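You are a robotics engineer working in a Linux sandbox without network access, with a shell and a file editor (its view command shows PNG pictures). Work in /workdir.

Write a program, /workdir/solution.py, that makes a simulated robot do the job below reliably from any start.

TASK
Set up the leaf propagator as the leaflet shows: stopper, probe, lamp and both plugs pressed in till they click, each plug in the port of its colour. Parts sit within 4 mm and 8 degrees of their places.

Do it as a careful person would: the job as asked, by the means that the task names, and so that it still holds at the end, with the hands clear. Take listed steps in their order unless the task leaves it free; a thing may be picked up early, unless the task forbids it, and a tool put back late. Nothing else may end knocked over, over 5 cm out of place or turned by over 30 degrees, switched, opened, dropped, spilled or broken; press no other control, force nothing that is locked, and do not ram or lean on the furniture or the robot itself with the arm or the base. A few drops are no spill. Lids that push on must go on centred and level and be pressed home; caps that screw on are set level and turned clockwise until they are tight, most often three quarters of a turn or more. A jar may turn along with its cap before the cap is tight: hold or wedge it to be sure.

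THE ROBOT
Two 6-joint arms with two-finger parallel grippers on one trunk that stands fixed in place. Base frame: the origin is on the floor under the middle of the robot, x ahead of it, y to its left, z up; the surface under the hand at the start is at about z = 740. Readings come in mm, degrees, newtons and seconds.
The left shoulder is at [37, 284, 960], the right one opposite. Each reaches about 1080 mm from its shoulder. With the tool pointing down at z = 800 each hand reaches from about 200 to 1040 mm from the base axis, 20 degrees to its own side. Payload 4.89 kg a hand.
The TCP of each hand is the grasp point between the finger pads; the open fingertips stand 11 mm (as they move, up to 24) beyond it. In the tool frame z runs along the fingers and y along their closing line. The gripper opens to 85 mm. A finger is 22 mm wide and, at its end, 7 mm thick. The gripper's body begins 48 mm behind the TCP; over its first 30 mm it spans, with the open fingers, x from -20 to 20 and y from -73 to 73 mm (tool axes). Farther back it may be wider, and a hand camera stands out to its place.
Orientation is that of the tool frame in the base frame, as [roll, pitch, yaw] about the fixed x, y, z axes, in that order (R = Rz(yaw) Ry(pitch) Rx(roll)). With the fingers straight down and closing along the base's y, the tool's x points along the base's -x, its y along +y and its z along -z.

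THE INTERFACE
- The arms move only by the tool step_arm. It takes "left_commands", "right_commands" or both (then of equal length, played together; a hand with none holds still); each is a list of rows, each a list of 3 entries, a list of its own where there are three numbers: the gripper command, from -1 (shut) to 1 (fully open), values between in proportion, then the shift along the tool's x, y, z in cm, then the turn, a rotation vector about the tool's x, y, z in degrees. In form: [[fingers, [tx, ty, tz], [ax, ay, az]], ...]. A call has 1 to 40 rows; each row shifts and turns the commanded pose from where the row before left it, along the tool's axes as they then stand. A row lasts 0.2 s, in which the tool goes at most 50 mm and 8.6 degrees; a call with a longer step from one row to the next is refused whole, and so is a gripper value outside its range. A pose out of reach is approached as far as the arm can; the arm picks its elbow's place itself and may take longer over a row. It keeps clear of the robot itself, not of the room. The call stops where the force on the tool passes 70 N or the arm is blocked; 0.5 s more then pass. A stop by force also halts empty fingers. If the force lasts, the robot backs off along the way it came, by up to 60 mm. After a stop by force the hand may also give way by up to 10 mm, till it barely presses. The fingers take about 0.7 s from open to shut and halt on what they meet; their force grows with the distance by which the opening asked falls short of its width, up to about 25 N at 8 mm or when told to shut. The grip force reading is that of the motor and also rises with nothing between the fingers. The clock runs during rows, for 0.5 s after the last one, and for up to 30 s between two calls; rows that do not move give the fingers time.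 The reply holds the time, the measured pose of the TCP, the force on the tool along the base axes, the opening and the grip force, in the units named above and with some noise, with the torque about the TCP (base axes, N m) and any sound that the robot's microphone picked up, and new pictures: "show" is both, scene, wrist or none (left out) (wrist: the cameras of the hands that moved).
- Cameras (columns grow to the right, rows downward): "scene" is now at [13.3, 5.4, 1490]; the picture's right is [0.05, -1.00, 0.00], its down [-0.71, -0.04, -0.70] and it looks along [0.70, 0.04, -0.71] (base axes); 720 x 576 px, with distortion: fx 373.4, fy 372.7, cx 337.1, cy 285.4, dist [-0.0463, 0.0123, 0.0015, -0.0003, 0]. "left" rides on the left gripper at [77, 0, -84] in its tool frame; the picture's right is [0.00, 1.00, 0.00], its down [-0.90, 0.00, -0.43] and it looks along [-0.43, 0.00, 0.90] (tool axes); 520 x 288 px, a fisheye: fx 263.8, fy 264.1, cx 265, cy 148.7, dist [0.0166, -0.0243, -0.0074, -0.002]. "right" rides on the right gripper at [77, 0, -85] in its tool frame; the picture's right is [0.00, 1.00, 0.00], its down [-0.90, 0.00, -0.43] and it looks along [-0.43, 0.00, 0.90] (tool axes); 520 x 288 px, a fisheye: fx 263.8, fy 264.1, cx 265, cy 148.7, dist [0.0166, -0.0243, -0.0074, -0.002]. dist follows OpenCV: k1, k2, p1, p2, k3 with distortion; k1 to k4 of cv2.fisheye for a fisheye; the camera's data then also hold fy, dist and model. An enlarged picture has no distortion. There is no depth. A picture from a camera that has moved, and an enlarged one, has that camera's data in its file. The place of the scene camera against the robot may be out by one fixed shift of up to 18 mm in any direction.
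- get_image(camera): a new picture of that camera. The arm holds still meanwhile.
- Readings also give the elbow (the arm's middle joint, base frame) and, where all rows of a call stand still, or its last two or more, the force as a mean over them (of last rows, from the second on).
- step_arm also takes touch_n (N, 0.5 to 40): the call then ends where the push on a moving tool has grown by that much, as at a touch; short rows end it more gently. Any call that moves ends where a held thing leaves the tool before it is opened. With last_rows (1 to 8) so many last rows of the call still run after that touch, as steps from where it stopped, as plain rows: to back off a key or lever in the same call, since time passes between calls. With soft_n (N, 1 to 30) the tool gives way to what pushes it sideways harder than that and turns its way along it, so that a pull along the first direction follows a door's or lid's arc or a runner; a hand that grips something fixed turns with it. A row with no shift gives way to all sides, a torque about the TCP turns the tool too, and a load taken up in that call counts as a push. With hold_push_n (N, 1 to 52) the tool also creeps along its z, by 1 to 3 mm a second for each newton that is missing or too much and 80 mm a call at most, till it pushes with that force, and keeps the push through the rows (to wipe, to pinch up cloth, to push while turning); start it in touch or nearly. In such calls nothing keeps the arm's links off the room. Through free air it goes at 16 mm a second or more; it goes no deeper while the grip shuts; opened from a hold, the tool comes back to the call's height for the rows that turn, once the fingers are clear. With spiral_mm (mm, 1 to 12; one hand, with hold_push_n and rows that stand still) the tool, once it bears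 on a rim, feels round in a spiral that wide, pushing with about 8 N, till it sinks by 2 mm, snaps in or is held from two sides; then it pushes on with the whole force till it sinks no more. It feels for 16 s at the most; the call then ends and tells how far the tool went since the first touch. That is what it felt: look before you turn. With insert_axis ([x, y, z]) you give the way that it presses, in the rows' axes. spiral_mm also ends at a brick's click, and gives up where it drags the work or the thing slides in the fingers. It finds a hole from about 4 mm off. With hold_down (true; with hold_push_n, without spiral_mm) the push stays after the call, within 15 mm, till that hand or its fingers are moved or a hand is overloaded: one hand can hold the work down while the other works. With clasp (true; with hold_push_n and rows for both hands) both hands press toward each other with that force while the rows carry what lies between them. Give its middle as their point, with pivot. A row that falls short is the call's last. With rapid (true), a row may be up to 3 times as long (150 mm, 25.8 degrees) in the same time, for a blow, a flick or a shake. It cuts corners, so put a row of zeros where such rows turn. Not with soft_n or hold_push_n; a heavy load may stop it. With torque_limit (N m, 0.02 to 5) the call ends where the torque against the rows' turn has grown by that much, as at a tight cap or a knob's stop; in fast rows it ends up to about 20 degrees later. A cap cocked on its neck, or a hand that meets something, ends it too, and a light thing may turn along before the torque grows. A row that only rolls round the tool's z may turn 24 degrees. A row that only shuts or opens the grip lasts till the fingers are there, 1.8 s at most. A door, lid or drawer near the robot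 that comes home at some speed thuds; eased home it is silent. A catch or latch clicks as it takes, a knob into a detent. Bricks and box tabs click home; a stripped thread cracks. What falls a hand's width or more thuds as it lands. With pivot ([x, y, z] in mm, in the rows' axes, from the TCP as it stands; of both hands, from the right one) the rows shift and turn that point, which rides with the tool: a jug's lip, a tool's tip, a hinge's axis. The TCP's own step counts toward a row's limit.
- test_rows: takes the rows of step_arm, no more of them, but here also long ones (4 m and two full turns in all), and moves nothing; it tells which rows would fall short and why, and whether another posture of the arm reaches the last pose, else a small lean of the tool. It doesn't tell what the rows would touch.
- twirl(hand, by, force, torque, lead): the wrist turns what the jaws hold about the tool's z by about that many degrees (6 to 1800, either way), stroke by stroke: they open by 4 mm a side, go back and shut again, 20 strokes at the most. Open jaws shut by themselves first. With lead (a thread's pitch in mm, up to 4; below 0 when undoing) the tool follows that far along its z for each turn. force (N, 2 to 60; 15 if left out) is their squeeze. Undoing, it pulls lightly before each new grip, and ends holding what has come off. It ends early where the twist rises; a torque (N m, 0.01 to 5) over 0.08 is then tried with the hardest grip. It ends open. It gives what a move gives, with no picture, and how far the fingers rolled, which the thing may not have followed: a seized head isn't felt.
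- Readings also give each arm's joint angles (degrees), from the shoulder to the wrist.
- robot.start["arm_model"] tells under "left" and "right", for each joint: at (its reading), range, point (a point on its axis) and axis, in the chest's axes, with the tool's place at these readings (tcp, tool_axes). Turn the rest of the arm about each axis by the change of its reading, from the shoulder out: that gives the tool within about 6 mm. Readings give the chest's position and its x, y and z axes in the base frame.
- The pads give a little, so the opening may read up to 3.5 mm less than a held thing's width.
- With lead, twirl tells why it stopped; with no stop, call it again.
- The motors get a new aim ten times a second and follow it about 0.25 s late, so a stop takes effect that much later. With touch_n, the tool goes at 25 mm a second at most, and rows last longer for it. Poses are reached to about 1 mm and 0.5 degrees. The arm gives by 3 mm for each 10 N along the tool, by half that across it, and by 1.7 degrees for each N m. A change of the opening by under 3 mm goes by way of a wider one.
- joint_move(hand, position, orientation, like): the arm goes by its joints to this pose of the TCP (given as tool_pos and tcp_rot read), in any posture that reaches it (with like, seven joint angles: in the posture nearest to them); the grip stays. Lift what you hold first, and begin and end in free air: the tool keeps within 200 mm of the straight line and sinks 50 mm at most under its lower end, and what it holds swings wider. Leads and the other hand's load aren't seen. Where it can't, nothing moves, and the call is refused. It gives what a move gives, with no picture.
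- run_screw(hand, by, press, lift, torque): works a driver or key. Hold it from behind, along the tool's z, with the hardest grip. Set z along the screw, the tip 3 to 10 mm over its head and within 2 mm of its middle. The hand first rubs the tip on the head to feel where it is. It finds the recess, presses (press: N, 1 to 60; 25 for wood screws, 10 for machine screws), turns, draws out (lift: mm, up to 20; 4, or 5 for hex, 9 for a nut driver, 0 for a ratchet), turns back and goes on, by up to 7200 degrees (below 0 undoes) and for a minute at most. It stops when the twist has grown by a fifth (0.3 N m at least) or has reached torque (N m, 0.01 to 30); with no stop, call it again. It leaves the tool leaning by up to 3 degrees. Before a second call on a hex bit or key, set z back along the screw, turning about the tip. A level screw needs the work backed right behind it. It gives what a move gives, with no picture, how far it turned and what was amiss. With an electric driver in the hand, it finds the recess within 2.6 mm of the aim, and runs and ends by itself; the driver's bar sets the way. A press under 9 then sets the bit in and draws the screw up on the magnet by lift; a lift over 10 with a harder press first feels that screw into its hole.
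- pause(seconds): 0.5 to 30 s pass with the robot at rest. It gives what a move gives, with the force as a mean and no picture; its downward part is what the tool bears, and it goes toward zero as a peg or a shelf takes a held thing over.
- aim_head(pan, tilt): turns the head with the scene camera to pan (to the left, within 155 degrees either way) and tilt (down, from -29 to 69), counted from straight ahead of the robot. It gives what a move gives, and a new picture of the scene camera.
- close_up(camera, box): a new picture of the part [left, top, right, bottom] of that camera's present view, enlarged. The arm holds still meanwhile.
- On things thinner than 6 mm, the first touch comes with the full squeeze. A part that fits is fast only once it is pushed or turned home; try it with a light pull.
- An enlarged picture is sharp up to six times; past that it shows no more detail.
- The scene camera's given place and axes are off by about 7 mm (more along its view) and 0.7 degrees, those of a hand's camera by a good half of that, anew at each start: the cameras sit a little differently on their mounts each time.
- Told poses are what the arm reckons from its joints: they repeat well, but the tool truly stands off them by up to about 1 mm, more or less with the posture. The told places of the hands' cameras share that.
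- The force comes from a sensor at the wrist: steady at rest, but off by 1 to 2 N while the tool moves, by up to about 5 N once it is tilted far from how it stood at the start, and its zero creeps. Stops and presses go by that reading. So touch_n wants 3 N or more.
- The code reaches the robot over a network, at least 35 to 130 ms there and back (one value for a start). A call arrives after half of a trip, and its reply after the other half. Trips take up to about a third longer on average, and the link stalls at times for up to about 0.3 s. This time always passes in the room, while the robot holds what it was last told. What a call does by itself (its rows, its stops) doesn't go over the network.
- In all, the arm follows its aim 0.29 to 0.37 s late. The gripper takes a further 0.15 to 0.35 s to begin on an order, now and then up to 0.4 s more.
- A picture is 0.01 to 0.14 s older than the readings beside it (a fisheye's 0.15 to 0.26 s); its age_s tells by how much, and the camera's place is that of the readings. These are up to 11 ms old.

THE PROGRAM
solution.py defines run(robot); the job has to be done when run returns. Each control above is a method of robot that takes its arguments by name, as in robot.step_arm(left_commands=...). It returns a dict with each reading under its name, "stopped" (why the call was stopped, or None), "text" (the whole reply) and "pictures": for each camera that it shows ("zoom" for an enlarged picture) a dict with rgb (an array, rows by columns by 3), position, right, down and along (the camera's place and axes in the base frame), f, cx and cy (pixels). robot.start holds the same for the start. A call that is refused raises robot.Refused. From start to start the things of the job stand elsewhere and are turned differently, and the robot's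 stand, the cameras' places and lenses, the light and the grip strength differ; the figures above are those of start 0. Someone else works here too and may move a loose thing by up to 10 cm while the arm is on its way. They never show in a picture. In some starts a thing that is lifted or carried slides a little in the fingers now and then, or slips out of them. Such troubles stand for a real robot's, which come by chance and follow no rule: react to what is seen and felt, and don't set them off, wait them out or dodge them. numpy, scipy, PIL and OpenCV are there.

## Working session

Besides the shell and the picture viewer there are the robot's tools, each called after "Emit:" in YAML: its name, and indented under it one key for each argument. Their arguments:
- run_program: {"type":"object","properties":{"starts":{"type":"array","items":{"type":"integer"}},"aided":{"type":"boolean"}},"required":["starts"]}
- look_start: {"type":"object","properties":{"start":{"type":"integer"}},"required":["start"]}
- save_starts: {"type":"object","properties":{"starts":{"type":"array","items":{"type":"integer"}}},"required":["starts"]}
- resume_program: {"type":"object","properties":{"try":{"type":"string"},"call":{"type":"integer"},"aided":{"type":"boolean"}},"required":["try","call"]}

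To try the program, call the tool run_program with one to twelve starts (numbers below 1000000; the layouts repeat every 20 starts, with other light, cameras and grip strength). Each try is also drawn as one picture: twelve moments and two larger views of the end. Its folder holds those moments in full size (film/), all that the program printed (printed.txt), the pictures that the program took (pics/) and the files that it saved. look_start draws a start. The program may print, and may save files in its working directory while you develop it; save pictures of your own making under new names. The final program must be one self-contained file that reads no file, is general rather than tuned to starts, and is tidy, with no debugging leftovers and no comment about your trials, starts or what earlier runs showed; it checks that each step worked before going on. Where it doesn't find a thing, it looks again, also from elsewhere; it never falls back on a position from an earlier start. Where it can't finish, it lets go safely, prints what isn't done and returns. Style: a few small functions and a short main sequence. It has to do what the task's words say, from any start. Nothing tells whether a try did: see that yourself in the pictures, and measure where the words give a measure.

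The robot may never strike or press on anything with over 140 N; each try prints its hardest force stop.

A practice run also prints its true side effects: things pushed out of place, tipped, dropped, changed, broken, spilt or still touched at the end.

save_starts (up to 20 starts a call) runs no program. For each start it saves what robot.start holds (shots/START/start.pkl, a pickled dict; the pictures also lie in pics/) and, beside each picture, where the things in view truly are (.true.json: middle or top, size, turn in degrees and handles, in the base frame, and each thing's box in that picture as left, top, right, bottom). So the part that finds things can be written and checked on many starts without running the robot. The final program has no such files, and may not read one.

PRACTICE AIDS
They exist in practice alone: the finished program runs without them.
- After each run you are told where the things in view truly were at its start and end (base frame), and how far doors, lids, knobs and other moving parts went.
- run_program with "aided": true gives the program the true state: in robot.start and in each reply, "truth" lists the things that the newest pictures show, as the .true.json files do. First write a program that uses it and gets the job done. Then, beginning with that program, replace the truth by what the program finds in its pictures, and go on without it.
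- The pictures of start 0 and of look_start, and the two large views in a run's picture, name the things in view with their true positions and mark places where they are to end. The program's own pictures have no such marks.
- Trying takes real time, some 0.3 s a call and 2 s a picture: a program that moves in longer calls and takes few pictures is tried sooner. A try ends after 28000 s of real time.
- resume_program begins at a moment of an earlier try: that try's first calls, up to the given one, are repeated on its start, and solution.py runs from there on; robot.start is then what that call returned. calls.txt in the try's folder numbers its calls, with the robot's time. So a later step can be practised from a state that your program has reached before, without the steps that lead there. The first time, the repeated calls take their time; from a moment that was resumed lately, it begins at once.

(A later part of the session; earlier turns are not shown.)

```bash
cd /workdir/dev; cat b_see.py c_arm.py
```

```text
# ---------------------------------------------------------------- pictures

def ramp(value, low, high):
    return np.clip((value - low) / (high - low), 0, 1)


class View:
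    """An enlarged picture of a ball in the room, the pose of its camera and the boxes that block its sight."""

    def __init__(self, picture, camera, centre, radius, covers=(), cast=None):
        self.rgb = picture["rgb"].astype(np.float32)
        self.f, self.middle = picture["f"], np.array([picture["cx"], picture["cy"]])
        self.pose, self.centre, self.radius, self.covers = camera, np.asarray(centre, float), radius, list(covers)
        r, g, b = np.log(cv2.GaussianBlur(self.rgb, (0, 0), 0.7) + 10).transpose(2, 0, 1)
        self.warm, self.green, self.light = r - b, g - (r + b) / 2, (r + g + b) / 3
        plain = (np.abs(self.warm) < 0.4) & (self.green < 0.3)
        self.table = plain & (self.green >= np.percentile(self.green[plain], 80)) if plain.any() else ~plain
        self.cast = cast or (np.clip(np.median(self.warm[self.table]), -0.2, 0.2), np.clip(np.median(self.green[self.table]), 0.04, 0.2))

    def behind(self, boxes):
        """The same view with more boxes in its way."""
        view = copy(self)
        view.colours, view.covers = self.colours, self.covers + boxes
        return view

    def ignoring(self, boxes):
        """The same view without what lies in line with the boxes."""
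        eye = self.pose[:3, 3]
        return self.behind([(pose(eye + (middle[:3, 3] - eye) / 10, middle[:3, :3]), half / 10) for middle, half in boxes])

    def on_level(self, uv, z):
        """Where the rays of pixels meet the height z."""
        rays = np.c_[(np.atleast_2d(uv) - self.middle) / self.f, np.ones(len(np.atleast_2d(uv)))] @ self.pose[:3, :3].T
        return self.pose[:3, 3] + rays * (z - self.pose[2, 3]) / np.minimum(rays[:, 2:], -1e-3)

    def pixels(self, T, points):
        """The pixels of points whose frame has the pose T in the camera's frame."""
        q = apply(T, points)
        return q[..., :2] / np.maximum(q[..., 2:], 1) * self.f + self.middle

    def project(self, points):
        return self.pixels(inv(self.pose), points)

    def inside(self, uv, border=2):
        return ((uv > border) & (uv < np.array(self.rgb.shape[1::-1]) - 1 - border)).all(-1)

    @cached_property
    def colours(self):
        """How much each pixel has of each colour, judged against the green of the table."""
        warm, green, light = self.warm - self.cast[0], self.green - self.cast[1], self.light - np.median(self.light[self.table])
        cool = ramp(np.abs(warm), 0.45, 0.3)
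        grey = ramp(green, -0.05, -0.1) * cool
        return {"grey": grey, "white": grey * ramp(light, 0.1, 0.4), "black": grey * ramp(light, 0.3, 0.0),
                "table": ramp(green, -0.1, -0.05) * ramp(green, 0.25, 0.12) * cool,
                "pot": ramp(green, 0.06, 0.2) * cool,
                "print": ramp(cv2.blur(np.abs(light - cv2.GaussianBlur(light, (0, 0), 2)), (15, 15)), 0.008, 0.02) * grey,
                "dark": -light / 0.7, "bright": light / 0.5 + 0.2,
                "wood": ramp(warm, 0.3, 0.45) * ramp(green, 0.12, 0.02) * ramp(green, -0.35, -0.25),
                "yellow": ramp(warm, 0.4, 0.6) * ramp(green + light / 10, -0.05, 0.03),
                "red": ramp(warm, 0.2, 0.4) * ramp(green, -0.22, -0.35), "blue": ramp(warm, -0.25, -0.55)}


def sample(image, uv):
    return cv2.remap(image, uv.astype(np.float32), None, cv2.INTER_LINEAR)


def search(view, marks, z, period, count=1):
    """The best scores and level poses for a pattern of coloured patches (colour, x, y, w, h, weight)."""
    centre, span = view.on_level(view.project(view.centre), z)[0], view.radius
    reach = max(np.hypot(abs(x) + w / 2, abs(y) + h / 2) for _, x, y, w, h, _ in marks)
    step = max(reach / 50, span / 200, 0.8)
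    n, pad = int(span * 1.2 / step), int(reach / step) + 1
    axis = np.arange(-n - pad, n + pad + 1) * step
    plane = np.stack([*np.meshgrid(axis, axis), np.zeros((len(axis),) * 2)], -1).astype(np.float32)
    outside = np.hypot(*np.meshgrid(axis[pad:-pad], axis[pad:-pad])) > span * 1.2
    found = []
    for yaw in np.arange(*period, np.clip(np.degrees(2.5 * step / reach), 3, 10)):
        T = shift(*centre[:2], z) @ turn("z", yaw)
        uv = view.pixels(inv(view.pose) @ T, plane)
        layers = {c: sample(view.colours[c], uv).clip(0, 1) for c in {mark[0] for mark in marks}}
        score = np.where(outside, -99.0, 0.0)
        for colour, x, y, w, h, weight in marks:
            mean = cv2.blur(layers[colour], (int(w / step) // 2 * 2 + 1, int(h / step) // 2 * 2 + 1))
            i, j = pad + round(y / step), pad + round(x / step)
            mean = mean[i:i + 2 * n + 1, j:j + 2 * n + 1]
            score += abs(weight) * np.log(0.02 + (mean if weight > 0 else 1 - mean))
        for _ in range(count):
            i, j = np.unravel_index(score.argmax(), score.shape)
            found.append((score[i, j], T @ shift((j - n) * step, (i - n) * step)))
            cv2.circle(score, (int(j), int(i)), pad, -99.0, -1)
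    best, full = [], sum(abs(mark[5]) for mark in marks)
    for score, T in ranked(found):
        if len(best) < count and all(gap(T, other) > reach * 0.8 for _, other in best):
            best.append((np.exp(score / full), T))
    return best


def blobs(mask, thickness, most):
    """The middles of the largest patches of a mask that are thick enough and have no more than the given area."""
    kernel = cv2.getStructuringElement(cv2.MORPH_ELLIPSE, (int(thickness / 2) * 2 + 1,) * 2)
    _, _, stats, middles = cv2.connectedComponentsWithStats(cv2.morphologyEx(mask.astype(np.uint8), cv2.MORPH_OPEN, kernel))
    areas = stats[1:, cv2.CC_STAT_AREA]
    return [middles[k + 1] for k in np.argsort(-areas) if most / 20 < areas[k] < most][:3]


def hunt(view, part, floor, known):
    """Poses in which the part, resting on the floor in any attitude, covers a patch of its colour that no known shape explains."""
    scale = view.f / apply(inv(view.pose), view.centre)[2]
    gains = {colour: 2 * view.colours[colour] - 1 for colour, _, _ in part.coat}
    for points, colour in known:
        if colour in gains and apply(inv(view.pose), points)[:, 2].min() > 20:
            rim = cv2.convexHull(view.project(points).astype(np.int32))
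            cv2.polylines(cv2.fillConvexPoly(gains[colour], rim, 0.0), [rim], True, 0.0, int(4 * scale) + 1)
    colour, coated, normals = part.coat[0]
    middle, eye = coated.mean(0), view.pose[:3, 3]
    feet, area = part.feet, np.linalg.norm(normals, axis=1).sum() / 4

    def judge(turns, places):
        R = turns.as_matrix()
        points = (feet - middle) @ R.transpose(0, 2, 1) + places[:, None]
        heights = floor(points)
        in_hole = (R[:, 2, 2, None] > 0.95) & (feet[:, 2] < 0) & (heights > TABLE + 20)
        places[:, 2] += np.where(in_hole, -np.inf, heights - points[..., 2]).max(1)
        score = 0
        for colour, points, normals in part.coat:
            rays = (points - middle) @ R.transpose(0, 2, 1) + (places - eye)[:, None]
            facing = np.maximum(-np.einsum("ijk,ijk->ij", normals @ R.transpose(0, 2, 1), rays), 0) / (rays ** 2).sum(2) ** 1.5
            score += (facing * sample(gains[colour], view.project(rays + eye))).sum(1) * (view.f / scale) ** 2 / area
        return score

    found = []
    for pixel in blobs(gains[colour] > 0, 6 * scale, 5 * area * scale ** 2):
        spots = np.vstack([view.on_level(pixel, TABLE + z) for z in range(2, 190, 3)])
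        spots = spots[(np.abs(spots[:, 2] - floor(spots) - part.size * 0.7) < part.size * 0.7) & ~hidden(eye, spots, view.covers)]
        if not len(spots):
            continue
        places, kinds = RANDOM.choice(spots, 1200), np.arange(1200) % len(part.rests)
        turns = Rotation.from_rotvec(RANDOM.uniform(0, 2 * np.pi, (1200, 1)) * UP) * Rotation.from_matrix(np.array(part.rests)[kinds, :3, :3])
        best = np.lexsort((-judge(turns, places), kinds)).reshape(len(part.rests), -1).T.ravel()[:40]
        turns, places = turns[best], places[best]
        ups = np.repeat(turns.as_matrix()[:, 2], 10, 0)
        for spread in np.geomspace(1, 0.1, 16):
            steps = RANDOM.normal(0, spread, (40, 10, 6)) * (RANDOM.random((40, 10, 6)) < 0.5) * (np.arange(10) > 0)[:, None]
            parents = np.repeat(np.arange(40), 10)
            turns = Rotation.from_rotvec(steps.reshape(-1, 6)[:, 3:] * 0.25) * turns[parents]
            places = places[parents] + steps.reshape(-1, 6)[:, :3] * (2 + part.size / 10)
            scores = judge(turns, places) + 3 * ((turns.as_matrix()[:, 2] * ups).sum(1) - 1)
            best = scores.reshape(40, 10).argmax(1) + np.arange(40) * 10
            turns, places, scores = turns[best], places[best], scores[best]
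        distinct = []
        for k in np.argsort(-scores):
            T = pose(places[k], turns[k].as_matrix()) @ pose(-middle)
            if scores[k] > 0.1 and all(angle(T[:3, 2], other[:3, 2]) > 10 or gap(T, other) > part.size / 2 for other in distinct):
                distinct.append(T)
        found += distinct[:7]
    return found


def outline(view, T, shapes):
    """Points on the visible outlines of convex shapes, their outward normals in the picture and their colours."""
    hulls = []
    for points, _ in shapes:
        order = cv2.convexHull(view.pixels(T, points).astype(np.float32), returnPoints=False)[:, 0]
        hulls.append((points[order], view.pixels(T, points[order]), is_solid(points)))
    points, normals, colours = [], [], []
    for (rim, uv, thick), (_, colour) in zip(hulls, shapes):
        sides, spans = np.roll(uv, -1, 0) - uv, np.roll(rim, -1, 0) - rim
        ends = np.r_[0, np.cumsum(np.linalg.norm(sides, axis=1))]
        count = int(np.clip(ends[-1] / 6, 16, 100))
        k, part = np.divmod(np.interp((np.arange(count) + 0.5) / count * ends[-1], ends, np.arange(len(ends))), 1)
        k = k.astype(int)
        at = rim[k] + spans[k] * part[:, None]
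        pixels = view.pixels(T, at)
        keep = view.inside(pixels) & ~hidden(view.pose[:3, 3], apply(view.pose @ T, at), view.covers) & (thick or inv(T)[2, 3] > rim[0, 2])
        for _, other, other_thick in hulls:
            if thick and other_thick and other is not uv:
                edge = unit(np.roll(other, -1, 0) - other)[:, ::-1] * [1, -1]
                keep &= ((pixels[:, None] - other) * edge).sum(2).max(1) > 1
        points.append(at[keep])
        normals.append((unit(sides)[:, ::-1] * [1, -1])[k[keep]])
        colours += [colour] * keep.sum()
    return np.vstack(points), np.vstack(normals), np.array(colours)


def edges(view, T, shapes, reach):
    """Outline points, their normals, the edge pixel that matches each, whether there is one, and pixels per mm."""
    points, normals, colours = outline(view, T, shapes)
    if not len(points):
        return points, normals, normals, np.zeros(0, bool), 1.0
    uv, scale = view.pixels(T, points), view.f / apply(T, points)[:, 2].mean()
    reach, lag = max(reach * scale, 2.0), int(max(5, 1.5 * scale))
    steps = np.arange(-reach - (lag + 1) / 2, reach + (lag + 1.1) / 2, 0.5)
    lines = uv[:, None] + steps[:, None] * normals[:, None]
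    across = normals[:, None, ::-1] * [1, -1]
    profile = sum(sample(view.rgb, lines + k * across) for k in (-1, 0, 1)) / 3
    slope = 2 * np.linalg.norm(gaussian_filter1d(profile, 1.5, axis=1, order=1), axis=2)
    gate = np.ones_like(slope)
    for colour in set(colours) - {"any"}:
        share = sample(view.colours[colour.lstrip("-")], lines[colours == colour])
        drop = np.roll(share, lag, 1) - np.roll(share, -lag, 1)
        gate[colours == colour] = ramp(-drop if colour[0] == "-" else drop, 0.1, 0.4)
    peak = (slope >= np.roll(slope, 1, 1)) & (slope > np.roll(slope, -1, 1)) & (np.abs(steps) <= reach)
    worth = peak * gate * np.sqrt(slope) * (slope > 3) * np.exp(-0.7 * (steps / reach) ** 2) * view.inside(lines, 1)
    rows, k = np.arange(len(uv)), np.clip(worth.argmax(1), 1, len(steps) - 2)
    before, top, after = slope[rows, k - 1], slope[rows, k], slope[rows, k + 1]
    offset = steps[k] + 0.25 * np.clip((after - before) / np.maximum(2 * top - before - after, 1e-6), -1, 1)
    return points, normals, uv + offset[:, None] * normals, worth[rows, k] > 0.5, scale


def align(sights, sigma, reach):
    """Fits unknowns x, with spreads sigma, so that outlines lie on edges.

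    A sight is (view, shapes, place), where place(x) is the pose of the shapes in the camera's frame.
    Returns x and, for each sight, the share of its outline that then lies on an edge.
    """
    sigma, x = np.r_[sigma, 0.3], np.zeros(len(sigma) + 1)  # the last unknown is how much all outlines swell
    for width in np.geomspace(reach, 0.6, 3 + int(np.log2(reach + 1))):
        matches = [edges(view, place(x[:-1]), shapes, width) for view, shapes, place in sights]

        def misses(x):
            return [((view.pixels(place(x[:-1]), points) - uv) * normals).sum(1) + x[-1] * scale
                    for (view, _, place), (points, normals, uv, _, scale) in zip(sights, matches)]

        base = np.concatenate(misses(x))
        slopes = np.array([np.concatenate(misses(x + 0.01 * e)) - base for e in np.eye(len(x))]).T / 0.01
        loose = np.concatenate([np.full(len(ok), max(width * scale / 3, 0.5)) for *_, ok, scale in matches])
        trust = np.concatenate([ok * min(1, 25 / (len(ok) + 1)) / (0.3 + 0.15 * scale) ** 2 for *_, ok, scale in matches])
        step = np.zeros(len(x))
        for _ in range(8):
            weight = trust / (1 + ((base + slopes @ step) / loose) ** 2) ** 2
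            step = -np.linalg.solve(slopes.T * weight @ slopes + np.diag(sigma ** -2), slopes.T * weight @ base + x / sigma ** 2)
        x = x + step
    x[-1] = np.clip(x[-1], -0.3, 0.3)
    return x[:-1], [(ok & (np.abs(miss) < 0.8 + 0.2 * scale)).sum() / max(len(ok), 20)
                    for miss, (*_, ok, scale) in zip(misses(x), matches)]


def fit(views, shapes, T, sigma, reach, pivot=np.eye(4)):
    """The pose near T at which the shapes fit the views, and how well they fit. Sigma holds for the pivot, a pose in T's frame."""
    back = inv(pivot)
    x, shares = align([(view, shapes, lambda x, near=inv(view.pose) @ T @ pivot: near @ nudge(x) @ back) for view in views], sigma, reach)
    return T @ pivot @ nudge(x) @ back, np.mean(shares)


# ---------------------------------------------------------------- the robot

UPPER_ARM, FOREARM, WRIST, TOOL, SIDEWAYS = 425.0, 392.0, 100.0, 242.0, 134.0
OPEN, HOVER = 85.0, 80.0
MOUNT = shift(77.0, 0.0, -84.5) @ turn("y", -25.5) @ turn("z", 90)
STILL = [[0, 0, 0], [0, 0, 0]]
OPEN_PADS = [(np.array([[a * x, s * y, z] for a in (-1, 1) for y in (42.55, 49.55) for x, z in ((8, 10.2), (10.75, 7.4), (10.75, -27))]),
              "any") for s in (-1, 1)]


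def tip(width):
    """How far the fingertips stand beyond the TCP at this opening."""
    return np.interp(width, [0, 15, 30, 45, 60, 85], [24.3, 24.4, 23.7, 21.8, 18.9, 11.0])


def fingers(width):
    end, half = tip(width), width / 2
    return [box((-x, x), (s * half, s * (half + y)), (end - far, end - near))
            for s in (-1, 1) for x, y, near, far in ((8, 7, 0, 4), (11, 7, 3, 38), (8, 14, 20, 38), (19, 28, 38, 62))]


def gripper(width):
    """The gripper and its camera as boxes in the tool frame."""
    return fingers(width) + [box((-20, 20), (-60 - width / 6, 60 + width / 6), (-85, -42)),
                             box((-38, 38), (-42, 42), (-142, -70)), box((62, 104), (-17, 17), (-118, -80))]


def skin(boxes):
    """Points spread over the faces of boxes."""
    clouds = []
    for middle, half in boxes:
        grid = np.array(list(product(*(np.linspace(-1, 1, min(int(h / 8), 4) + 2) for h in half))))
        clouds.append(apply(middle, grid[np.abs(grid).max(1) > 0.999] * half))
    return np.vstack(clouds)


@cache
def hand(width):
    return skin(gripper(width))


class Link:
    """The robot, its latest readings, its head camera and the number of catches that have been heard to hold."""

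    def __init__(self, robot):
        self.robot, self.state = robot, robot.start
        self.correction, self.latched = np.eye(4), 0

    def call(self, name, **arguments):
        try:
            self.state = {**self.state, "text": "", **getattr(self.robot, name)(**arguments)}
        except self.robot.Refused as refusal:
            raise Trouble(f"{name} was refused: {refusal}") from refusal
        self.latched += sum(line.count("snap") - line.count("pop") for line in self.state["text"].splitlines() if line.startswith("heard"))
        return self.state

    def zoom(self, camera, centre, half):
        size = np.array(self.robot.start["pictures"][camera]["rgb"].shape[1::-1])
        half = np.minimum(half, size / 2)
        centre = np.clip(centre, half, size - half)
        return self.call("close_up", camera=camera, box=np.r_[centre - half, centre + half].round(1).tolist())["pictures"]["zoom"]

    def overview(self, balls):
        """Enlarged pictures of balls in the room, taken by the head's camera."""
        lens, views = self.call("aim_head", pan=0, tilt=48)["pictures"]["scene"], []
        camera = self.correction @ pose(lens["position"], np.array([lens[k] for k in ("right", "down", "along")]).T)
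        for centre, radius in balls:
            q = apply(inv(camera), centre)
            picture = self.zoom("scene", q[:2] / q[2] * lens["f"] + [lens["cx"], lens["cy"]], lens["f"] * radius / q[2] * np.array([1, 0.8]))
            views.append(View(picture, camera, centre, radius))
        return views


class Arm:
    def __init__(self, link, side):
        self.link, self.side, self.sign = link, side, 1 if side == "left" else -1
        start = link.robot.start
        self.shoulder = np.add(start["chest position"], start["arm_model"][side]["point"][0])
        self.rest = shift(560, self.sign * 360, TABLE + 450) @ DOWN
        self.opening, self.mount, self.cast = OPEN, MOUNT, None
        self.load = self.held = None

    def reading(self, name):
        return np.array(self.link.state[f"{self.side}_{name}"], float)

    @property
    def pose(self):
        return pose(self.reading("tool_pos"), Rotation.from_euler("xyz", self.reading("tcp_rot"), degrees=True).as_matrix())

    @property
    def width(self):
        return float(self.reading("grip_width"))

    @property
    def holding(self):
        return self.load is not None and self.width > 7

    @property
    def cloud(self):
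        """Points on the hand and on what it holds, in the tool frame."""
        return skin(gripper(self.width) + (placed(self.held, self.load.boxes) if self.load else []))

    def sees(self, point):
        q = apply(inv(self.pose @ self.mount), point)
        return q[2] < 320 and angle(q, UP) < 24

    def wrist(self, position, pointing):
        """The wrist's middle, the normal of the arm's plane and the axis of the last joint but one."""
        middle = position - TOOL * pointing
        out = middle - self.shoulder
        yaw = np.arctan2(out[1], out[0]) + self.sign * np.arcsin(min(1, SIDEWAYS / np.hypot(*out[:2])))
        normal = np.array([-np.sin(yaw), np.cos(yaw), 0])
        return middle, normal, unit(np.cross(pointing, normal))

    def roll(self, T):
        axis = self.wrist(T[:3, 3], T[:3, 2])[2]
        return np.degrees(np.arctan2(axis @ T[:3, 1], -axis @ T[:3, 0]))

    def joints(self, T):
        """The places of the arm's joints from the elbow to the flange, or None if the pose is out of reach."""
        middle, normal, axis = self.wrist(T[:3, 3], T[:3, 2])
        inner = middle - WRIST * axis
        outer = inner + self.sign * (SIDEWAYS - 7) * normal
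        root = self.shoulder - self.sign * 7 * normal
        length, along = np.linalg.norm(outer - root), unit(outer - root)
        if not 175 < length < UPPER_ARM + FOREARM - 10 or middle[0] < 280 or abs(self.roll(T)) > 170 or abs(normal @ T[:3, 2]) > 0.9:
            return None
        foot = (UPPER_ARM ** 2 - FOREARM ** 2 + length ** 2) / (2 * length)
        elbow = root + foot * along + np.sqrt(UPPER_ARM ** 2 - foot ** 2) * np.cross(along, normal)
        return np.array([elbow, outer, inner, middle, middle + 100 * T[:3, 2]])

    def crowding(self, poses, cloud, obstacles):
        """How close the arm and the points on its tool come to obstacles; infinite if they touch or are out of reach."""
        joints = [self.joints(T) for T in poses]
        if any(places is None for places in joints):
            return np.inf
        spine = np.vstack([np.linspace(places[:-1], places[1:], 5).reshape(-1, 3) for places in joints])
        room = np.r_[distance(spine, obstacles) - np.resize([72, 70, 70, 60], len(spine)), distance(np.vstack([apply(T, cloud) for T in poses]), obstacles)]
        return np.exp(-room / 6).sum() if room.min() > 0 else np.inf

    def path(self, A, B, stride=45.0):
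        """Poses on the straight way from A to B, with the wrist rolling within its range."""
        rolls = self.roll(A), self.roll(B)
        swing = max(abs(rolls[1] - rolls[0]) + angle(A[:3, 2], B[:3, 2]),
                    np.degrees(Rotation.from_matrix(A[:3, :3].T @ B[:3, :3]).magnitude()))
        count, poses = int(max(gap(A, B) / stride, swing / min(7.0, stride / 4))) + 1, []
        for t in np.arange(1, count) / count:
            position, pointing = A[:3, 3] * (1 - t) + B[:3, 3] * t, unit(A[:3, 2] * (1 - t) + B[:3, 2] * t)
            x = -self.wrist(position, pointing)[2]
            poses.append(pose(position, np.c_[x, np.cross(pointing, x), pointing]) @ turn("z", rolls[0] * (1 - t) + rolls[1] * t))
        return poses + [B]

    def step(self, rows, **options):
        command = float(np.clip(self.opening / OPEN * 2 - 1, -1, 1))
        return self.link.call("step_arm", **{f"{self.side}_commands": [[command, *row] for row in rows]}, **options)

    def go(self, *goals, stride=45.0, **options):
        """Moves straight from goal to goal; returns why it was stopped, if it was."""
        poses, rows = [self.pose], []
        for goal in goals:
            poses += self.path(poses[-1], goal, stride)
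        for A, B in zip(poses, poses[1:]):
            move = inv(A) @ B
            twist = Rotation.from_matrix(move[:3, :3]).as_rotvec(degrees=True)
            pieces = int(np.linalg.norm(twist) / 8.5) + 1
            rows += [[(move[:3, 3] / 10 / pieces).tolist(), (twist / pieces).tolist()]] * pieces
            rows += [STILL] * any(B is goal for goal in goals)
        for k in range(0, len(rows), 40):
            if self.step(rows[k:k + 40], **options)["stopped"]:
                break
        return self.link.state["stopped"]

    def reach(self, *goals, **options):
        """Moves straight from goal to goal and insists on getting to the last."""
        stopped = self.go(*goals, **options)
        if stopped or gap(self.pose, goals[-1]) > 8:
            raise Trouble(f"the {self.side} hand fell short: {stopped}")

    def grip(self, opening):
        self.opening = opening
        self.step([STILL])

    def look(self, centre, radius):
        """An enlarged picture of a ball in the room, taken by the hand's camera."""
        self.link.call("pause", seconds=0.5)
        camera, lens = self.pose @ self.mount, self.link.robot.start["pictures"][self.side]
        q = apply(inv(camera), centre)
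        pixel = np.array([lens["cx"], lens["cy"]]) + lens["f"] * np.radians(angle(q, UP)) * unit(q[:2])
        picture = self.link.zoom(self.side, pixel, lens["f"] * max(np.arctan(radius / np.linalg.norm(q)), 0.15))
        return View(picture, camera, centre, radius, placed(self.pose, fingers(self.width)), self.cast)
```

```bash
cd /workdir/dev; cat d_parts.py e_bench.py
```

```text
# ---------------------------------------------------------------- the parts

SIDES = ((1, 0), (0, 1), (-1, 0), (0, -1))
WELL, SOCKET, BLUE_PORT, YELLOW_PORT = (-35.25, -13.55), (-35.25, 76.6), (78.1, -43.6), (78.1, 31.6)
FLOOR, LEDGE, DECK, ROOF, VENT = 12.0, 22.0, 30.0, 62.0, 71.0
SPARE_HOLE, LEAD = (17.6, -12.0, 32.0), 380.0
HOLES = [(31 * a, 31 * b) for a, b in product((-1, 1), repeat=2)]
UPRIGHT, LYING = np.eye(4), turn("y", -90)


def around(colour, out, along, across, weight, skew=0):
    """Four like patches about the middle of a pattern."""
    return [(colour, a * out - b * skew, b * out + a * skew, *((across, along) if a else (along, across)), weight) for a, b in SIDES]


def block(w, h, low, high, x=0.0, y=0.0):
    return box((x - w / 2, x + w / 2), (y - h / 2, y + h / 2), (low, high))


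def from_above(tips, spins, leans, beyond=0):
    """Poses of the fingertips that come down on each of the tip poses, or beyond it, turned and leaning in each way."""
    return [T @ turn("z", spin) @ shift(z=11 * np.sin(np.radians(abs(lean))) / 2) @ DOWN @ turn("y", lean) @ shift(z=beyond)
            for T, spin, lean in product(tips, spins, leans)]


@dataclass(eq=False)
class Part:
    """A thing on the bench. Its frame is upright, with the origin on the face that it rests on when it is in place."""
    name: str
    boxes: list
    marks: list = ()                # its pattern of colours, as seen from above
    level: float = 0.0              # the height of that pattern over the bench
    period: tuple = (0, 360)        # the turns under which it looks different
    shapes: tuple = ()              # its outlines, each with the colour inside it
    paint: tuple = ()               # its coloured solids
    rests: tuple = (UPRIGHT,)       # the attitudes in which it may lie
    tips: list = ()                 # where the fingertips may take it
    depth: float = 0.0              # how far it sinks into its place
    clicks: bool = False
    tied: object = None             # the part at the other end of its lead
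    pose: np.ndarray = None
    views: tuple = ()               # the close views that have shown it in this pose
    failures: int = 0
    fast: bool = False              # seen in its place or, if it is to click, heard to

    @cached_property
    def size(self):
        return np.linalg.norm(np.ptp(corners(self.boxes), axis=0)) / 2

    @cached_property
    def coat(self):
        """For each of its colours, points on its surface and their normals."""
        pieces = [(colour, *surface(points, 300 // len(self.paint))) for points, colour in self.paint]
        return [(colour, *(np.vstack([piece[k] for piece in pieces if piece[0] == colour]) for k in (1, 2)))
                for colour in dict.fromkeys(colour for _, colour in self.paint)]

    @cached_property
    def feet(self):
        """Points with which it may touch what it rests on."""
        solids = [points for points, _ in self.shapes if is_solid(points)] if self.rests[1:] else [corners([b]) for b in self.boxes]
        return np.vstack([np.vstack([points[::len(points) // 50 + 1], surface(points, 120 // len(solids))[0]]) for points in solids])

    @property
    def middle(self):
        points = corners(self.boxes)
        return apply(self.pose, (points.min(0) + points.max(0)) / 2)

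    @property
    def lying(self):
        return self.pose is not None and abs(self.pose[2, 2]) < 0.8

    def standing(self, view, count=1):
        """Scores and poses that the part may have if it stands on the bench."""
        found = search(view, self.marks, TABLE + self.level, self.period, count) if self.marks else []
        return [(score, T @ shift(z=-self.level)) for score, T in found]

    def settle(self, T, *views):
        """The pose near T that fits the views, and how well it fits."""
        tilt = 1.5 if T[2, 2] > 0.998 else 4
        pivot = pose(corners(self.boxes).mean(0), T[:3, :3].T)
        return fit(views, self.shapes, T, [6, 6, 1, tilt, tilt, 8], 4 + self.size / 25, pivot)

    def orient(self, view):
        """Settles what the outlines leave open about the pose."""

    def holds(self):
        """Poses of the fingertips on the part, each with the part's width there."""
        return self.tips

    def spins(self):
        """The turns that make no difference in its place."""
        return range(0, 360, self.period[1])


class Peg(Part):
    """A round handle with a pin. If it stands, its lead leaves it along its x; if it lies, x is up."""

    def __init__(self, name, colour, width, length, pin, lead=None):
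        thick, depth = max(d for d, _ in pin), max(z for _, z in pin)
        handle = solid(disc(width - 2, 0), disc(width, 1.2), disc(width, length - 1.4), disc(width - 2.6, length))
        super().__init__(name, [block(width * 0.85, width * 0.85, 0, length), block(thick, thick, -depth, 0)], depth=depth, clicks=True,
                         shapes=((handle, colour), (solid(*(disc(d, -z) for d, z in pin)), "any")), paint=((handle, colour),),
                         rests=(UPRIGHT, LYING, turn("y", -90 + np.degrees(np.arctan2((width - pin[-1][0]) / 2, depth + 4))), turn("y", 180)))
        self.colour, self.width, self.length, self.lead = colour, width, length, lead

    def settle(self, T, *views):
        """On a level face a peg lies flat or with its pin down; the rim of its handle keeps its height."""
        level = min(TABLE + self.width / 2 + np.array([0, DECK, SPARE_HOLE[2], LEDGE + ROOF]), key=lambda z: abs(z - T[2, 3]))
        free, share = super().settle(T, *views)
        if abs(T[2, 2]) > 0.5 or abs(T[2, 3] - level) > 9:
            return free, share
        eye = views[-1].pose[:3, 3]
        frame = pose(eye + (T[:3, 3] - eye) * (level - eye[2]) / min(T[2, 3] - eye[2], -1)) @ turn("z", heading(-T[:, 2]))
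        best = max((fit(views, self.shapes, frame @ rest, [6, 6, 0.3, 0.1, 3, 8], 5, inv(rest)) for rest in self.rests[1:3]), key=second)
        return best if best[1] > share - 0.15 else (free, share)

    def orient(self, view):
        turns = [self.pose @ turn("z", spin) for spin in range(0, 360, 3)]
        if self.lying:
            self.pose = max(turns, key=lambda T: T[2, 0])
        elif self.lead:
            line = np.linspace([self.width, 0, self.lead], [self.width + 14, 0, self.lead - 2], 8)
            self.pose = turns[sample(view.colours[self.colour], view.project(np.array([apply(T, line) for T in turns]))).sum(1).argmax()]

    def holds(self):
        spins = (-30, -15, 0, 15, 30, 150, 165, 180, 195, 210) if self.lead else range(0, 360, 20)
        if self.pose[2, 2] > 0.8:
            tips = from_above([shift(z=max(5, self.length - 20))], spins, (0, -20, 20, -35, 35))
        elif self.pose[2, 2] < -0.8:
            tips = from_above([shift(z=self.length - 4) @ turn("x", 180)], spins, (-45, 45))
        else:
            sink, edge = self.width / 2 - 1.5, self.lead + 3 if self.lead else 2
            tips = [slanted(sink, edge, lean) for lean in (15, 25, 35, 45, 55)]
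            tips += from_above([shift(1.5 - sink, 0, self.length - 7) @ turn("y", 90)], (0, 180), (0, -20, 20, -40, 40, -55, 55))
        return [(T, self.width) for T in tips]

    def spins(self):
        return range(0, 360, 20)


def slanted(drop, edge, lean):
    """Fingertips that lean back over a lying peg: they sink by drop below its axis and end at edge on it."""
    sine, cosine = np.sin(np.radians(lean)), np.cos(np.radians(lean))
    corner = pose([-drop, 0, edge + drop * cosine / sine], np.array([[0, 0, -1], [0, -1, 0], [-1, 0, 0]]))
    return corner @ turn("y", lean) @ shift(8.5)


def wide(width, tips):
    return [(T, width) for T in tips]


def base_part():
    x, y = WELL
    return Part("base", [block(226, 183, 0, FLOOR), box((-113, x - 60), (-91.5, 91.5), (0, DECK)), box((x + 60, 113), (-91.5, 91.5), (0, DECK)),
                         box((-113, 113), (-91.5, y - 60), (0, DECK)), box((-113, 113), (y + 60, 91.5), (0, DECK))],
                [("white", 0, 0, 220, 176, 1), ("blue", *BLUE_PORT, 14, 14, 0.5), ("yellow", *YELLOW_PORT, 14, 14, 0.5),
                 ("white", 0, 100, 220, 12, -0.3), ("white", 122, 0, 12, 176, -0.3), ("white", -122, 0, 12, 176, -0.3)], DECK,
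                shapes=((rect(226, 183, DECK), "bright"), (rect(135, 135, DECK, *WELL), "any"), (rect(16.8, 10.5, DECK, *SOCKET), "any"),
                        (disc(21.6, DECK, *BLUE_PORT), "blue"), (disc(21.6, DECK, *YELLOW_PORT), "yellow")))


def grid_part():
    bars = [placed(turn("z", spin), [block(116, thick, 0, 20, 0, y)])[0] for spin in (0, 90) for y, thick in ((-54.25, 7.5), (0, 23), (54.25, 7.5))]
    return Part("grid", bars,
                around("grey", 30, 16, 50, 1) + around("black", 54, 112, 6, 0.5) + around("black", 70, 112, 12, -0.7)
                + around("black", 31, 34, 34, -0.3, 31), 20, (0, 90),
                shapes=((rect(116, 116, 20), "any"), *((rect(39, 39, 20, *hole), "any") for hole in HOLES)),
                paint=tuple((corners([bar]), "black") for bar in bars), depth=DECK - FLOOR,
                tips=wide(23, from_above([turn("z", spin) @ shift(31, 0, 13) for spin in range(0, 360, 90)], (0, 180), (0, -15, 15, -28, 28), 8)))


def cell_part():
    pot = (solid(rect(40, 40, 40), rect(32, 32, 0)), "pot")
    tips = from_above([shift(z=25)], range(0, 360, 90), (0, -20, 20)) + from_above([shift(z=22)], range(0, 360, 90), (-40, 40, -55, 55, -90, 90, -135, 135))
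    cell = Part("cell", [block(40, 40, 20, 44), block(35, 35, 0, 20), block(30, 30, 44, 49)],
                [("table", 0, 0, 34, 34, -3), ("pot", 0, 0, 64, 64, 2), ("pot", 0, 0, 24, 24, -2)]
                + around("dark", 14, 7, 7, 1) + around("bright", 9, 8, 8, 1, 9), 42, (0, 90),
                shapes=(pot, (rect(37.3, 37.3, 40), "dark")), paint=(pot,), rests=(UPRIGHT, turn("y", -84.3), turn("y", -84.3), turn("y", 180)),
                tips=wide(40, tips), depth=20)
    normals = cell.coat[0][2]
    normals[unit(normals)[:, 2] > 0.9] = 0
    return cell


def dome_part():
    rings = tuple((solid(disc(21, VENT, x), disc(21, ROOF, x)), colour) for x, colour in ((-40, "red"), (40, "blue")))
    return Part("dome", [block(132, 132, 0, ROOF), block(31, 12, ROOF, 80), block(18, 18, ROOF, VENT, -40), block(18, 18, ROOF, VENT, 40)],
                [("red", -40, 0, 20, 20, 1), ("blue", 40, 0, 20, 20, 1), ("white", 0, 0, 28, 10, 0.3)], 70,
                shapes=((rect(131.6, 131.6, ROOF), "any"), *rings, (disc(9.7, VENT, -40), "any"), (disc(9.7, VENT, 40), "any")), paint=rings,
                tips=wide(12, from_above([shift(z=65)], (0, 180), (0, -20, 20))), depth=40)


def lamp_part():
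    post, head, tenon = block(21.8, 15, 0, 149.8), block(33.7, 116.8, 136, 149.2, 0, -66.7), block(16, 10, -20, 0)
    shapes = ((bevelled(post, 1.6), "yellow"), (bevelled(head, 1.9), "yellow"), (corners([tenon]), "yellow"))
    tips = wide(22, from_above([shift(0, 5, 122)], (90, 270), (0, -20, 20)) + from_above([shift(0, 0, 90)], (90, 270), (-45, 45, -90, 90)))
    tips += wide(15, from_above([shift(z=z) for z in (60, 90)], (0, 180), (-45, 45, -60, 60, -90, 90)))
    return Part("lamp", [post, head, tenon], shapes=shapes, paint=shapes[:2], tips=tips, depth=20, clicks=True,
                rests=(UPRIGHT, turn("y", -87), turn("y", 87), turn("x", -90), turn("x", 180)))


def furniture():
    """The parts block, the leaflet and the wall along the bench's right edge."""
    wood = [("wood", x, y, 64, 36, 1) for x in (-102, -34, 34, 102) for y in (-20, 20)]
    wood += [("wood", 0, s * 62, 270, 16, -2) for s in (-1, 1)] + [("wood", s * 155, 0, 16, 76, -2) for s in (-1, 1)]
    paper = [("grey", 0, 14, 410, 22, 1), ("grey", 0, -10, 410, 16, -1), ("print", 0, 100, 380, 100, 1), ("table", -232, 5, 24, 20, 0.3),
             ("grey", -195, 10, 24, 16, 0.3), ("grey", 195, 10, 24, 16, 0.3), ("table", 232, 5, 24, 20, 0.1)]
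    lean = turn("x", -30)
    sheet = placed(lean, [box((-215, 215), (0, 40), (0, 300))])
    wall, edge = [box((-1500, 1500), (5, 300), (-100, 1000))], [("table", 0, -16, 300, 28, 1), ("table", 0, 16, 300, 28, -1), ("grey", 0, 16, 300, 28, 1)]
    return [Part("parts block", [block(275, 80, 0, 32)], wood, 16, (-180, 0),
                 shapes=((corners([block(275, 80, 0, 32)]), "wood"), (disc(9.7, 0) + SPARE_HOLE, "-wood"))),
            Part("leaflet", sheet, paper, 0, (-130, -50), shapes=((apply(lean @ turn("x", 90), rect(424, 300, 0, 0, 150)), "bright"),)),
            Part("wall", wall, edge, 0, (174, 187))]


# ---------------------------------------------------------------- the bench: what stands where, and ways through it

OVERVIEW = [([620, 270, TABLE], 400), ([680, -20, TABLE], 300), ([680, -340, TABLE], 420)]
SURE = 0.55


class Bench:
    def __init__(self, robot):
        self.link = Link(robot)
        self.arms = [Arm(self.link, side) for side in ("left", "right")]
        self.base, self.grid, self.dome, self.lamp = base_part(), grid_part(), dome_part(), lamp_part()
        self.cells, self.furniture = [cell_part() for _ in HOLES], furniture()
        self.block = self.furniture[0]
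        self.stopper = Peg("stopper", "red", 18.8, 16, [(9, 0), (9, 11)])
        self.probe = Peg("probe", "blue", 16, 30, [(9, 0), (9, 16), (3.5, 24)], lead=13)
        self.blue_plug, self.yellow_plug = (Peg(f"{colour} plug", colour, 14, 26, [(5, 0), (5, 10), (3, 13)], lead=12) for colour in ("blue", "yellow"))
        for a, b in ((self.probe, self.blue_plug), (self.lamp, self.yellow_plug)):
            a.tied, b.tied = b, a
        self.pegs = [self.stopper, self.yellow_plug, self.blue_plug, self.probe]
        self.things = [self.base, *self.furniture, self.grid, self.dome, self.lamp, *self.cells, *self.pegs]
        self.views = []

    def standing(self, *but):
        """All that is known to stand on the bench."""
        but = (*but, *(arm.load for arm in self.arms))
        return [thing for thing in self.things if thing.pose is not None and thing not in but]

    def boxes(self, *but):
        return [b for thing in self.standing(*but) for b in placed(thing.pose, thing.boxes)]

    def obstacles(self, arm, *but):
        other = next(other for other in self.arms if other is not arm)
        return self.boxes(*but) + [block(4000, 4000, 0, TABLE), *placed(pose(other.rest[:3, 3]), [block(220, 160, -20, 400)])]

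    def floor(self, part):
        """A function that gives, for points, the height of what the part would rest on there."""
        heights = np.full((1400, 1800), TABLE, np.float32)
        tops = [corners([(middle, half - [1, 1, 0])]) for middle, half in self.boxes(part, self.lamp, *self.pegs, *self.furniture[1:])]
        for points in sorted(tops, key=lambda points: points[:, 2].max()):
            cv2.fillConvexPoly(heights, cv2.convexHull((points[:, 1::-1] + [900, 0]).astype(np.int32)), float(np.sort(points[:, 2])[4:].mean()))
        return lambda points: heights[points[..., 0].astype(int).clip(0, 1399), (points[..., 1] + 900).astype(int).clip(0, 1799)]

    def by_nearness(self, point):
        return sorted(self.arms, key=lambda arm: np.linalg.norm(arm.shoulder - point))

    def travel(self, arm, goal):
        """Takes the hand to the goal by the shortest clear way: straight, over things or round them on the near side."""
        for other in self.arms:
            if other is not arm and gap(other.pose, other.rest) > 20:
                self.travel(other, other.rest)
        here, obstacles, load, cloud = arm.pose, self.obstacles(arm), arm.load, arm.cloud
        if np.abs(here - goal)[:3, :3].max() < 0.02 and gap(here, goal) < 2:
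            return
        low, high = sorted((here[2, 3], goal[2, 3]))
        levels = [*np.arange(low + 40, high, 60), *(high + rise for rise in (0, 30, 70, 120, 180, 260))]
        routes = [[goal]] + [[shift(-back, 0, level - T[2, 3]) @ T for T, back in zip((here, goal), backs)] + [goal]
                             for level in levels for backs in product((0, 60, 120, 200, 300), repeat=2)]
        lengths = [sum(map(gap, [here] + route, route)) / 100 for route in routes]
        if load and load.tied and load.tied.pose is not None:
            lengths += np.array([max(LEAD, *(gap(T @ arm.held, load.tied.pose) for T in route)) / 8 for route in routes])
        least, best = np.inf, None
        for length, route in sorted(zip(lengths, routes), key=first):
            if length < least:
                poses = [T for A, B in zip([here] + route, route) for T in arm.path(A, B, 25) if gap(T, here) > 1 or T is goal]
                cost = length + arm.crowding(poses, cloud, obstacles)
                least, best = min((least, best), (cost, route), key=first)
        if best is None:
            raise Trouble(f"no clear way for the {arm.side} hand")
        arm.reach(*(T for before, T in zip([here] + best, best) if gap(T, before) > 1 or not np.allclose(T, before, atol=0.02) or T is goal),
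                  stride=25 if load else 45)

    def viewpoints(self, arm, centre, ranges, but=None, roll=0):
        """Poses of the hand from which its camera sees the centre, the best first. A lying peg is best seen from the side."""
        obstacles, covers, cloud, found = self.obstacles(arm), self.boxes(self.dome, but is not self.lamp and but), hand(OPEN), []
        marks = centre + np.array([(20 * a, 20 * b, 0) for a, b in SIDES + ((0, 0),)])
        for yaw, lean, away in product(range(0, 360, 20), (0, 20, -20), ranges):
            T = pose(centre) @ turn("z", yaw) @ DOWN @ turn("y", lean) @ pose(-away * MOUNT[:3, 2] - MOUNT[:3, 3])
            cost = 20 * arm.crowding([T], cloud, obstacles) + abs(arm.roll(T) - roll) / 60 + abs(lean) / 30 + away / 200
            if but in self.pegs and but.lying:
                cost -= 5 * abs((T @ MOUNT)[:3, 2] @ unit(np.cross(but.pose[:3, 2], UP)))
            if cost < np.inf:
                found.append((cost + 6 * hidden((T @ MOUNT)[:3, 3], marks, covers).mean(), T))
        return [T for _, T in sorted(found, key=first)]

    def visit(self, centre, ranges, but=None, roll=0, arms=None):
        """Brings a hand's camera to see the centre and returns that arm."""
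        for arm in arms or self.by_nearness(centre):
            for T in self.viewpoints(arm, centre, ranges, but, roll)[:3]:
                with suppress(Trouble):
                    self.travel(arm, T)
                    return arm
        raise Trouble("no hand can get a view")

    def overview(self):
        for arm in self.arms:
            self.travel(arm, arm.rest)
        self.views = self.link.overview(OVERVIEW)
        return self.views

    def guesses(self, part, view):
        """Lists of poses that the part may have in the view: first standing on the bench, then in any attitude."""
        yield [T for score, T in part.standing(view, 5 if part in self.cells else 1) if score > 0.2]
        if part.paint:
            known = [(apply(thing.pose, points), colour) for thing in self.standing(part) for points, colour in thing.shapes]
            yield hunt(view, part, self.floor(part), known)

    def vacant(self, part, T):
        """Whether nothing else is where the part would be."""
        return distance(apply(T, corners(part.boxes[:1]).mean(0, keepdims=True)), self.boxes(part, *self.furniture[1:]))[0] > 2

    def odds(self, part, view, T, share):
        """The share of the part's outline that fits, less allowances for being cut off by the picture or lying oddly."""
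        odd = (T[2, 2] < 0.9) * (0.05 + 0.15 * (T[2, 3] > TABLE + 25)) + 0.1 * (T[2, 2] < -0.9)
        return (share * min(1, 1.25 * view.inside(view.project(apply(T, part.feet))).mean()) - odd) * self.vacant(part, T)

    def matches(self, part, view, known=()):
        """How well the part fits the view in each of its likely poses, the best first."""
        view, found = view.behind(self.boxes(part)), []
        for bonus, poses in zip((0.1, 0.05, 0), chain([known], self.guesses(part, view))):
            found += [(self.odds(part, view, T, share + bonus), T) for T, share in (part.settle(T, view) for T in poses)]
            if any(odds > 0.8 for odds, _ in found):
                break
        return ranked(found)

    def recognise(self, part, view, least):
        """Sets the part's pose to the one that fits the view best; tells whether any does."""
        share, T = self.matches(part, view, [part.pose])[0]
        if share >= least:
            part.pose, part.views = T, (view.behind(self.boxes(part)),)
            part.orient(view)
        return share >= least

    def check(self, arm, part):
        """Looks at the part from where the hand is, closely and if need be more widely; tells whether it is there."""
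        if self.recognise(part, arm.look(part.middle, part.size + 20), SURE):
            return True
        return (self.recognise(part, arm.look(part.middle, part.size + 120), 0.35)
                and self.recognise(part, arm.look(part.middle, part.size + 20), SURE))

    def inspect(self, part):
        """Goes to look at the part where it is thought to be; tells whether it is there."""
        with suppress(Trouble):
            return self.check(self.visit(part.middle, (190 + part.size, 260 + part.size), part), part)
        return False

    def spot(self, part, views):
        """Up to three places where the part may be in wide views, the likeliest first."""
        found = [(score, T) for view in views for score, T in part.standing(view, 5 if part in self.cells else 1)
                 if not part.paint or score > 0.25 and self.vacant(part, T)]
        places = []
        for score, T in ranked(found or [item for view in views for item in self.matches(part, view) if item[0] > 0.3]):
            if all(gap(T, other) > 2 * part.size for other in places):
                places.append(T)
        return places[:3]

    def traces(self, part):
        """Poses at which to look for the part: the last known one, then what wider and wider looks suggest."""
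        near = next(thing.middle for thing in (part, self.block, self.base) if thing.pose is not None) * [1, 1, 0] + (TABLE + 20) * UP
        yield from self.spot(part, self.views)[:2] if part.pose is None else [part.pose]
        sweep = [self.base.pose[:3, 3] + [x, y, 0] for x, y in product((170, 0, -170), (-440, -220, 0, 220, 440))]
        for k, centre in enumerate([near, near] + sorted(sweep, key=lambda spot: np.linalg.norm(spot - near))):
            with suppress(Trouble):
                yield from self.spot(part, [self.visit(centre, (340, 420), part, 100 * (-1) ** k).look(centre, 190)])[:2]
            if k == 0:
                yield from self.spot(part, self.overview())

    def find(self, part):
        """Finds the part's pose with a hand's camera."""
        if part.pose is not None and not part.lying and any(arm.sees(part.middle) and self.check(arm, part) for arm in self.arms):
            return
        for part.pose in self.traces(part):
            if self.inspect(part):
                return
        part.pose = None
        raise Trouble(f"the {part.name} is nowhere to be seen")

    def spare(self, part):
        """Poses for the part on a free spot of the bench nearby, each with a cost."""
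        spots, boxes = self.base.pose[:3, 3] + [(x, y, 20) for x in range(-260, 200, 20) for y in range(-420, 420, 20)], self.boxes(part)
        cost = np.linalg.norm(spots - part.middle, axis=1) / 200 + np.maximum(460 - spots[:, 0], 0) / 20 + RANDOM.uniform(0, part.failures / 2, len(spots))
        cost -= np.minimum(distance(spots, boxes) - part.size, 110) / 15 + np.minimum(distance(spots + 150 * UP, boxes), 220) / 30
        if part.tied and part.tied.pose is not None:
            cost += np.maximum(np.linalg.norm(spots - part.tied.middle, axis=1) - 280, 0) / 20
        found = []
        for (k, rest), yaw in product(enumerate(part.rests[part.clicks:3]), range(0, 360, 30)):
            T = turn("z", yaw) @ rest
            points = apply(T, part.feet)
            T = shift(*(spots[cost.argmin()] - points.mean(0))[:2], TABLE - points[:, 2].min()) @ T
            found.append((5 * (T[2, 2] < 0.9) * (2 + T[0, 2]), T))
        return found

    def correct_head(self, true, views=()):
        """Moves all that the head has seen so that the base comes to its true pose."""
        change = true @ inv(self.base.pose)
        self.link.correction = change @ self.link.correction
        for seen in [*views, *(thing for thing in self.things if thing.pose is not None)]:
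            seen.pose = change @ seen.pose

    def survey(self):
        """Finds roughly where everything stands, with the head's camera."""
        for arm in self.arms:
            arm.reach(arm.rest)
        views = self.overview()
        guesses = [(score, T, view) for view in views for score, T in self.base.standing(view)]
        score, T, view = max(guesses, key=lambda item: item[0] * item[2].f)
        if score < 0.5:
            raise Trouble("the base is nowhere to be seen")
        T = self.base.pose = fit([view], self.base.shapes, T, [15, 15, 15, 0.5, 0.5, 5], 10)[0]
        self.correct_head(shift(*T[:2, 3], TABLE) @ turn("z", heading(T[:, 0])), views)
        for thing in [*self.furniture, self.grid, self.dome, self.lamp, *self.cells]:
            thing.pose = next(iter(self.spot(thing, views[-1:] if thing in self.furniture else views)), None)
        for thing in self.furniture[:2]:
            thing.pose = thing.settle(thing.pose, views[-1])[0]

    def calibrate(self, arm, rolls):
        """Finds how the camera sits on the hand, from its own fingers and from the base as seen from three sides."""
        centre, sights, points = apply(self.base.pose, DECK * UP), [], rect(226, 183, DECK)
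        for roll in rolls:
            view = self.visit(centre, (330,), self.base, roll * arm.sign, [arm]).look(centre, 200).behind(self.boxes(self.base))
            seen = fit([view], self.base.shapes, self.base.standing(view)[0][1], [10, 10, 10, 1, 1, 3], 10)[0]
            sights.append((view, arm.pose, inv(view.pose) @ seen))
        mount, base, sigma = arm.mount, shift(*seen[:2, 3], TABLE) @ turn("z", heading(seen[:, 0])), [5, 5, 5, 0.6, 0.6, 0.6, 20, 20, 0.5, 0.02, 0.02, 3]
        x = least_squares(lambda x: np.concatenate([x / sigma, *((apply(T @ mount @ nudge(x[:6]) @ seen, points) - apply(base @ nudge(x[6:]), points)).ravel()
                                                                 for _, T, seen in sights)]), np.zeros(12), loss="soft_l1").x
        fingers_only = copy(view)
        fingers_only.covers = []
        for reach, extra in ((5, []), (2.5, [(fingers_only, OPEN_PADS, lambda x: inv(mount @ nudge(x[:6])))])):
            mount, base = mount @ nudge(x[:6]), base @ nudge(x[6:])
            x, shares = align([(view, self.base.shapes, lambda x, T=T: inv(T @ mount @ nudge(x[:6])) @ base @ nudge(x[6:]))
                               for view, T, _ in sights] + extra, sigma, reach)
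        if min(shares[:3]) > 0.5:
            arm.mount, arm.cast = mount @ nudge(x[:6]), tuple(np.mean([view.cast for view, *_ in sights], 0))
            self.correct_head(base @ nudge(x[6:]))
        return min(shares[:3]) > 0.5
```

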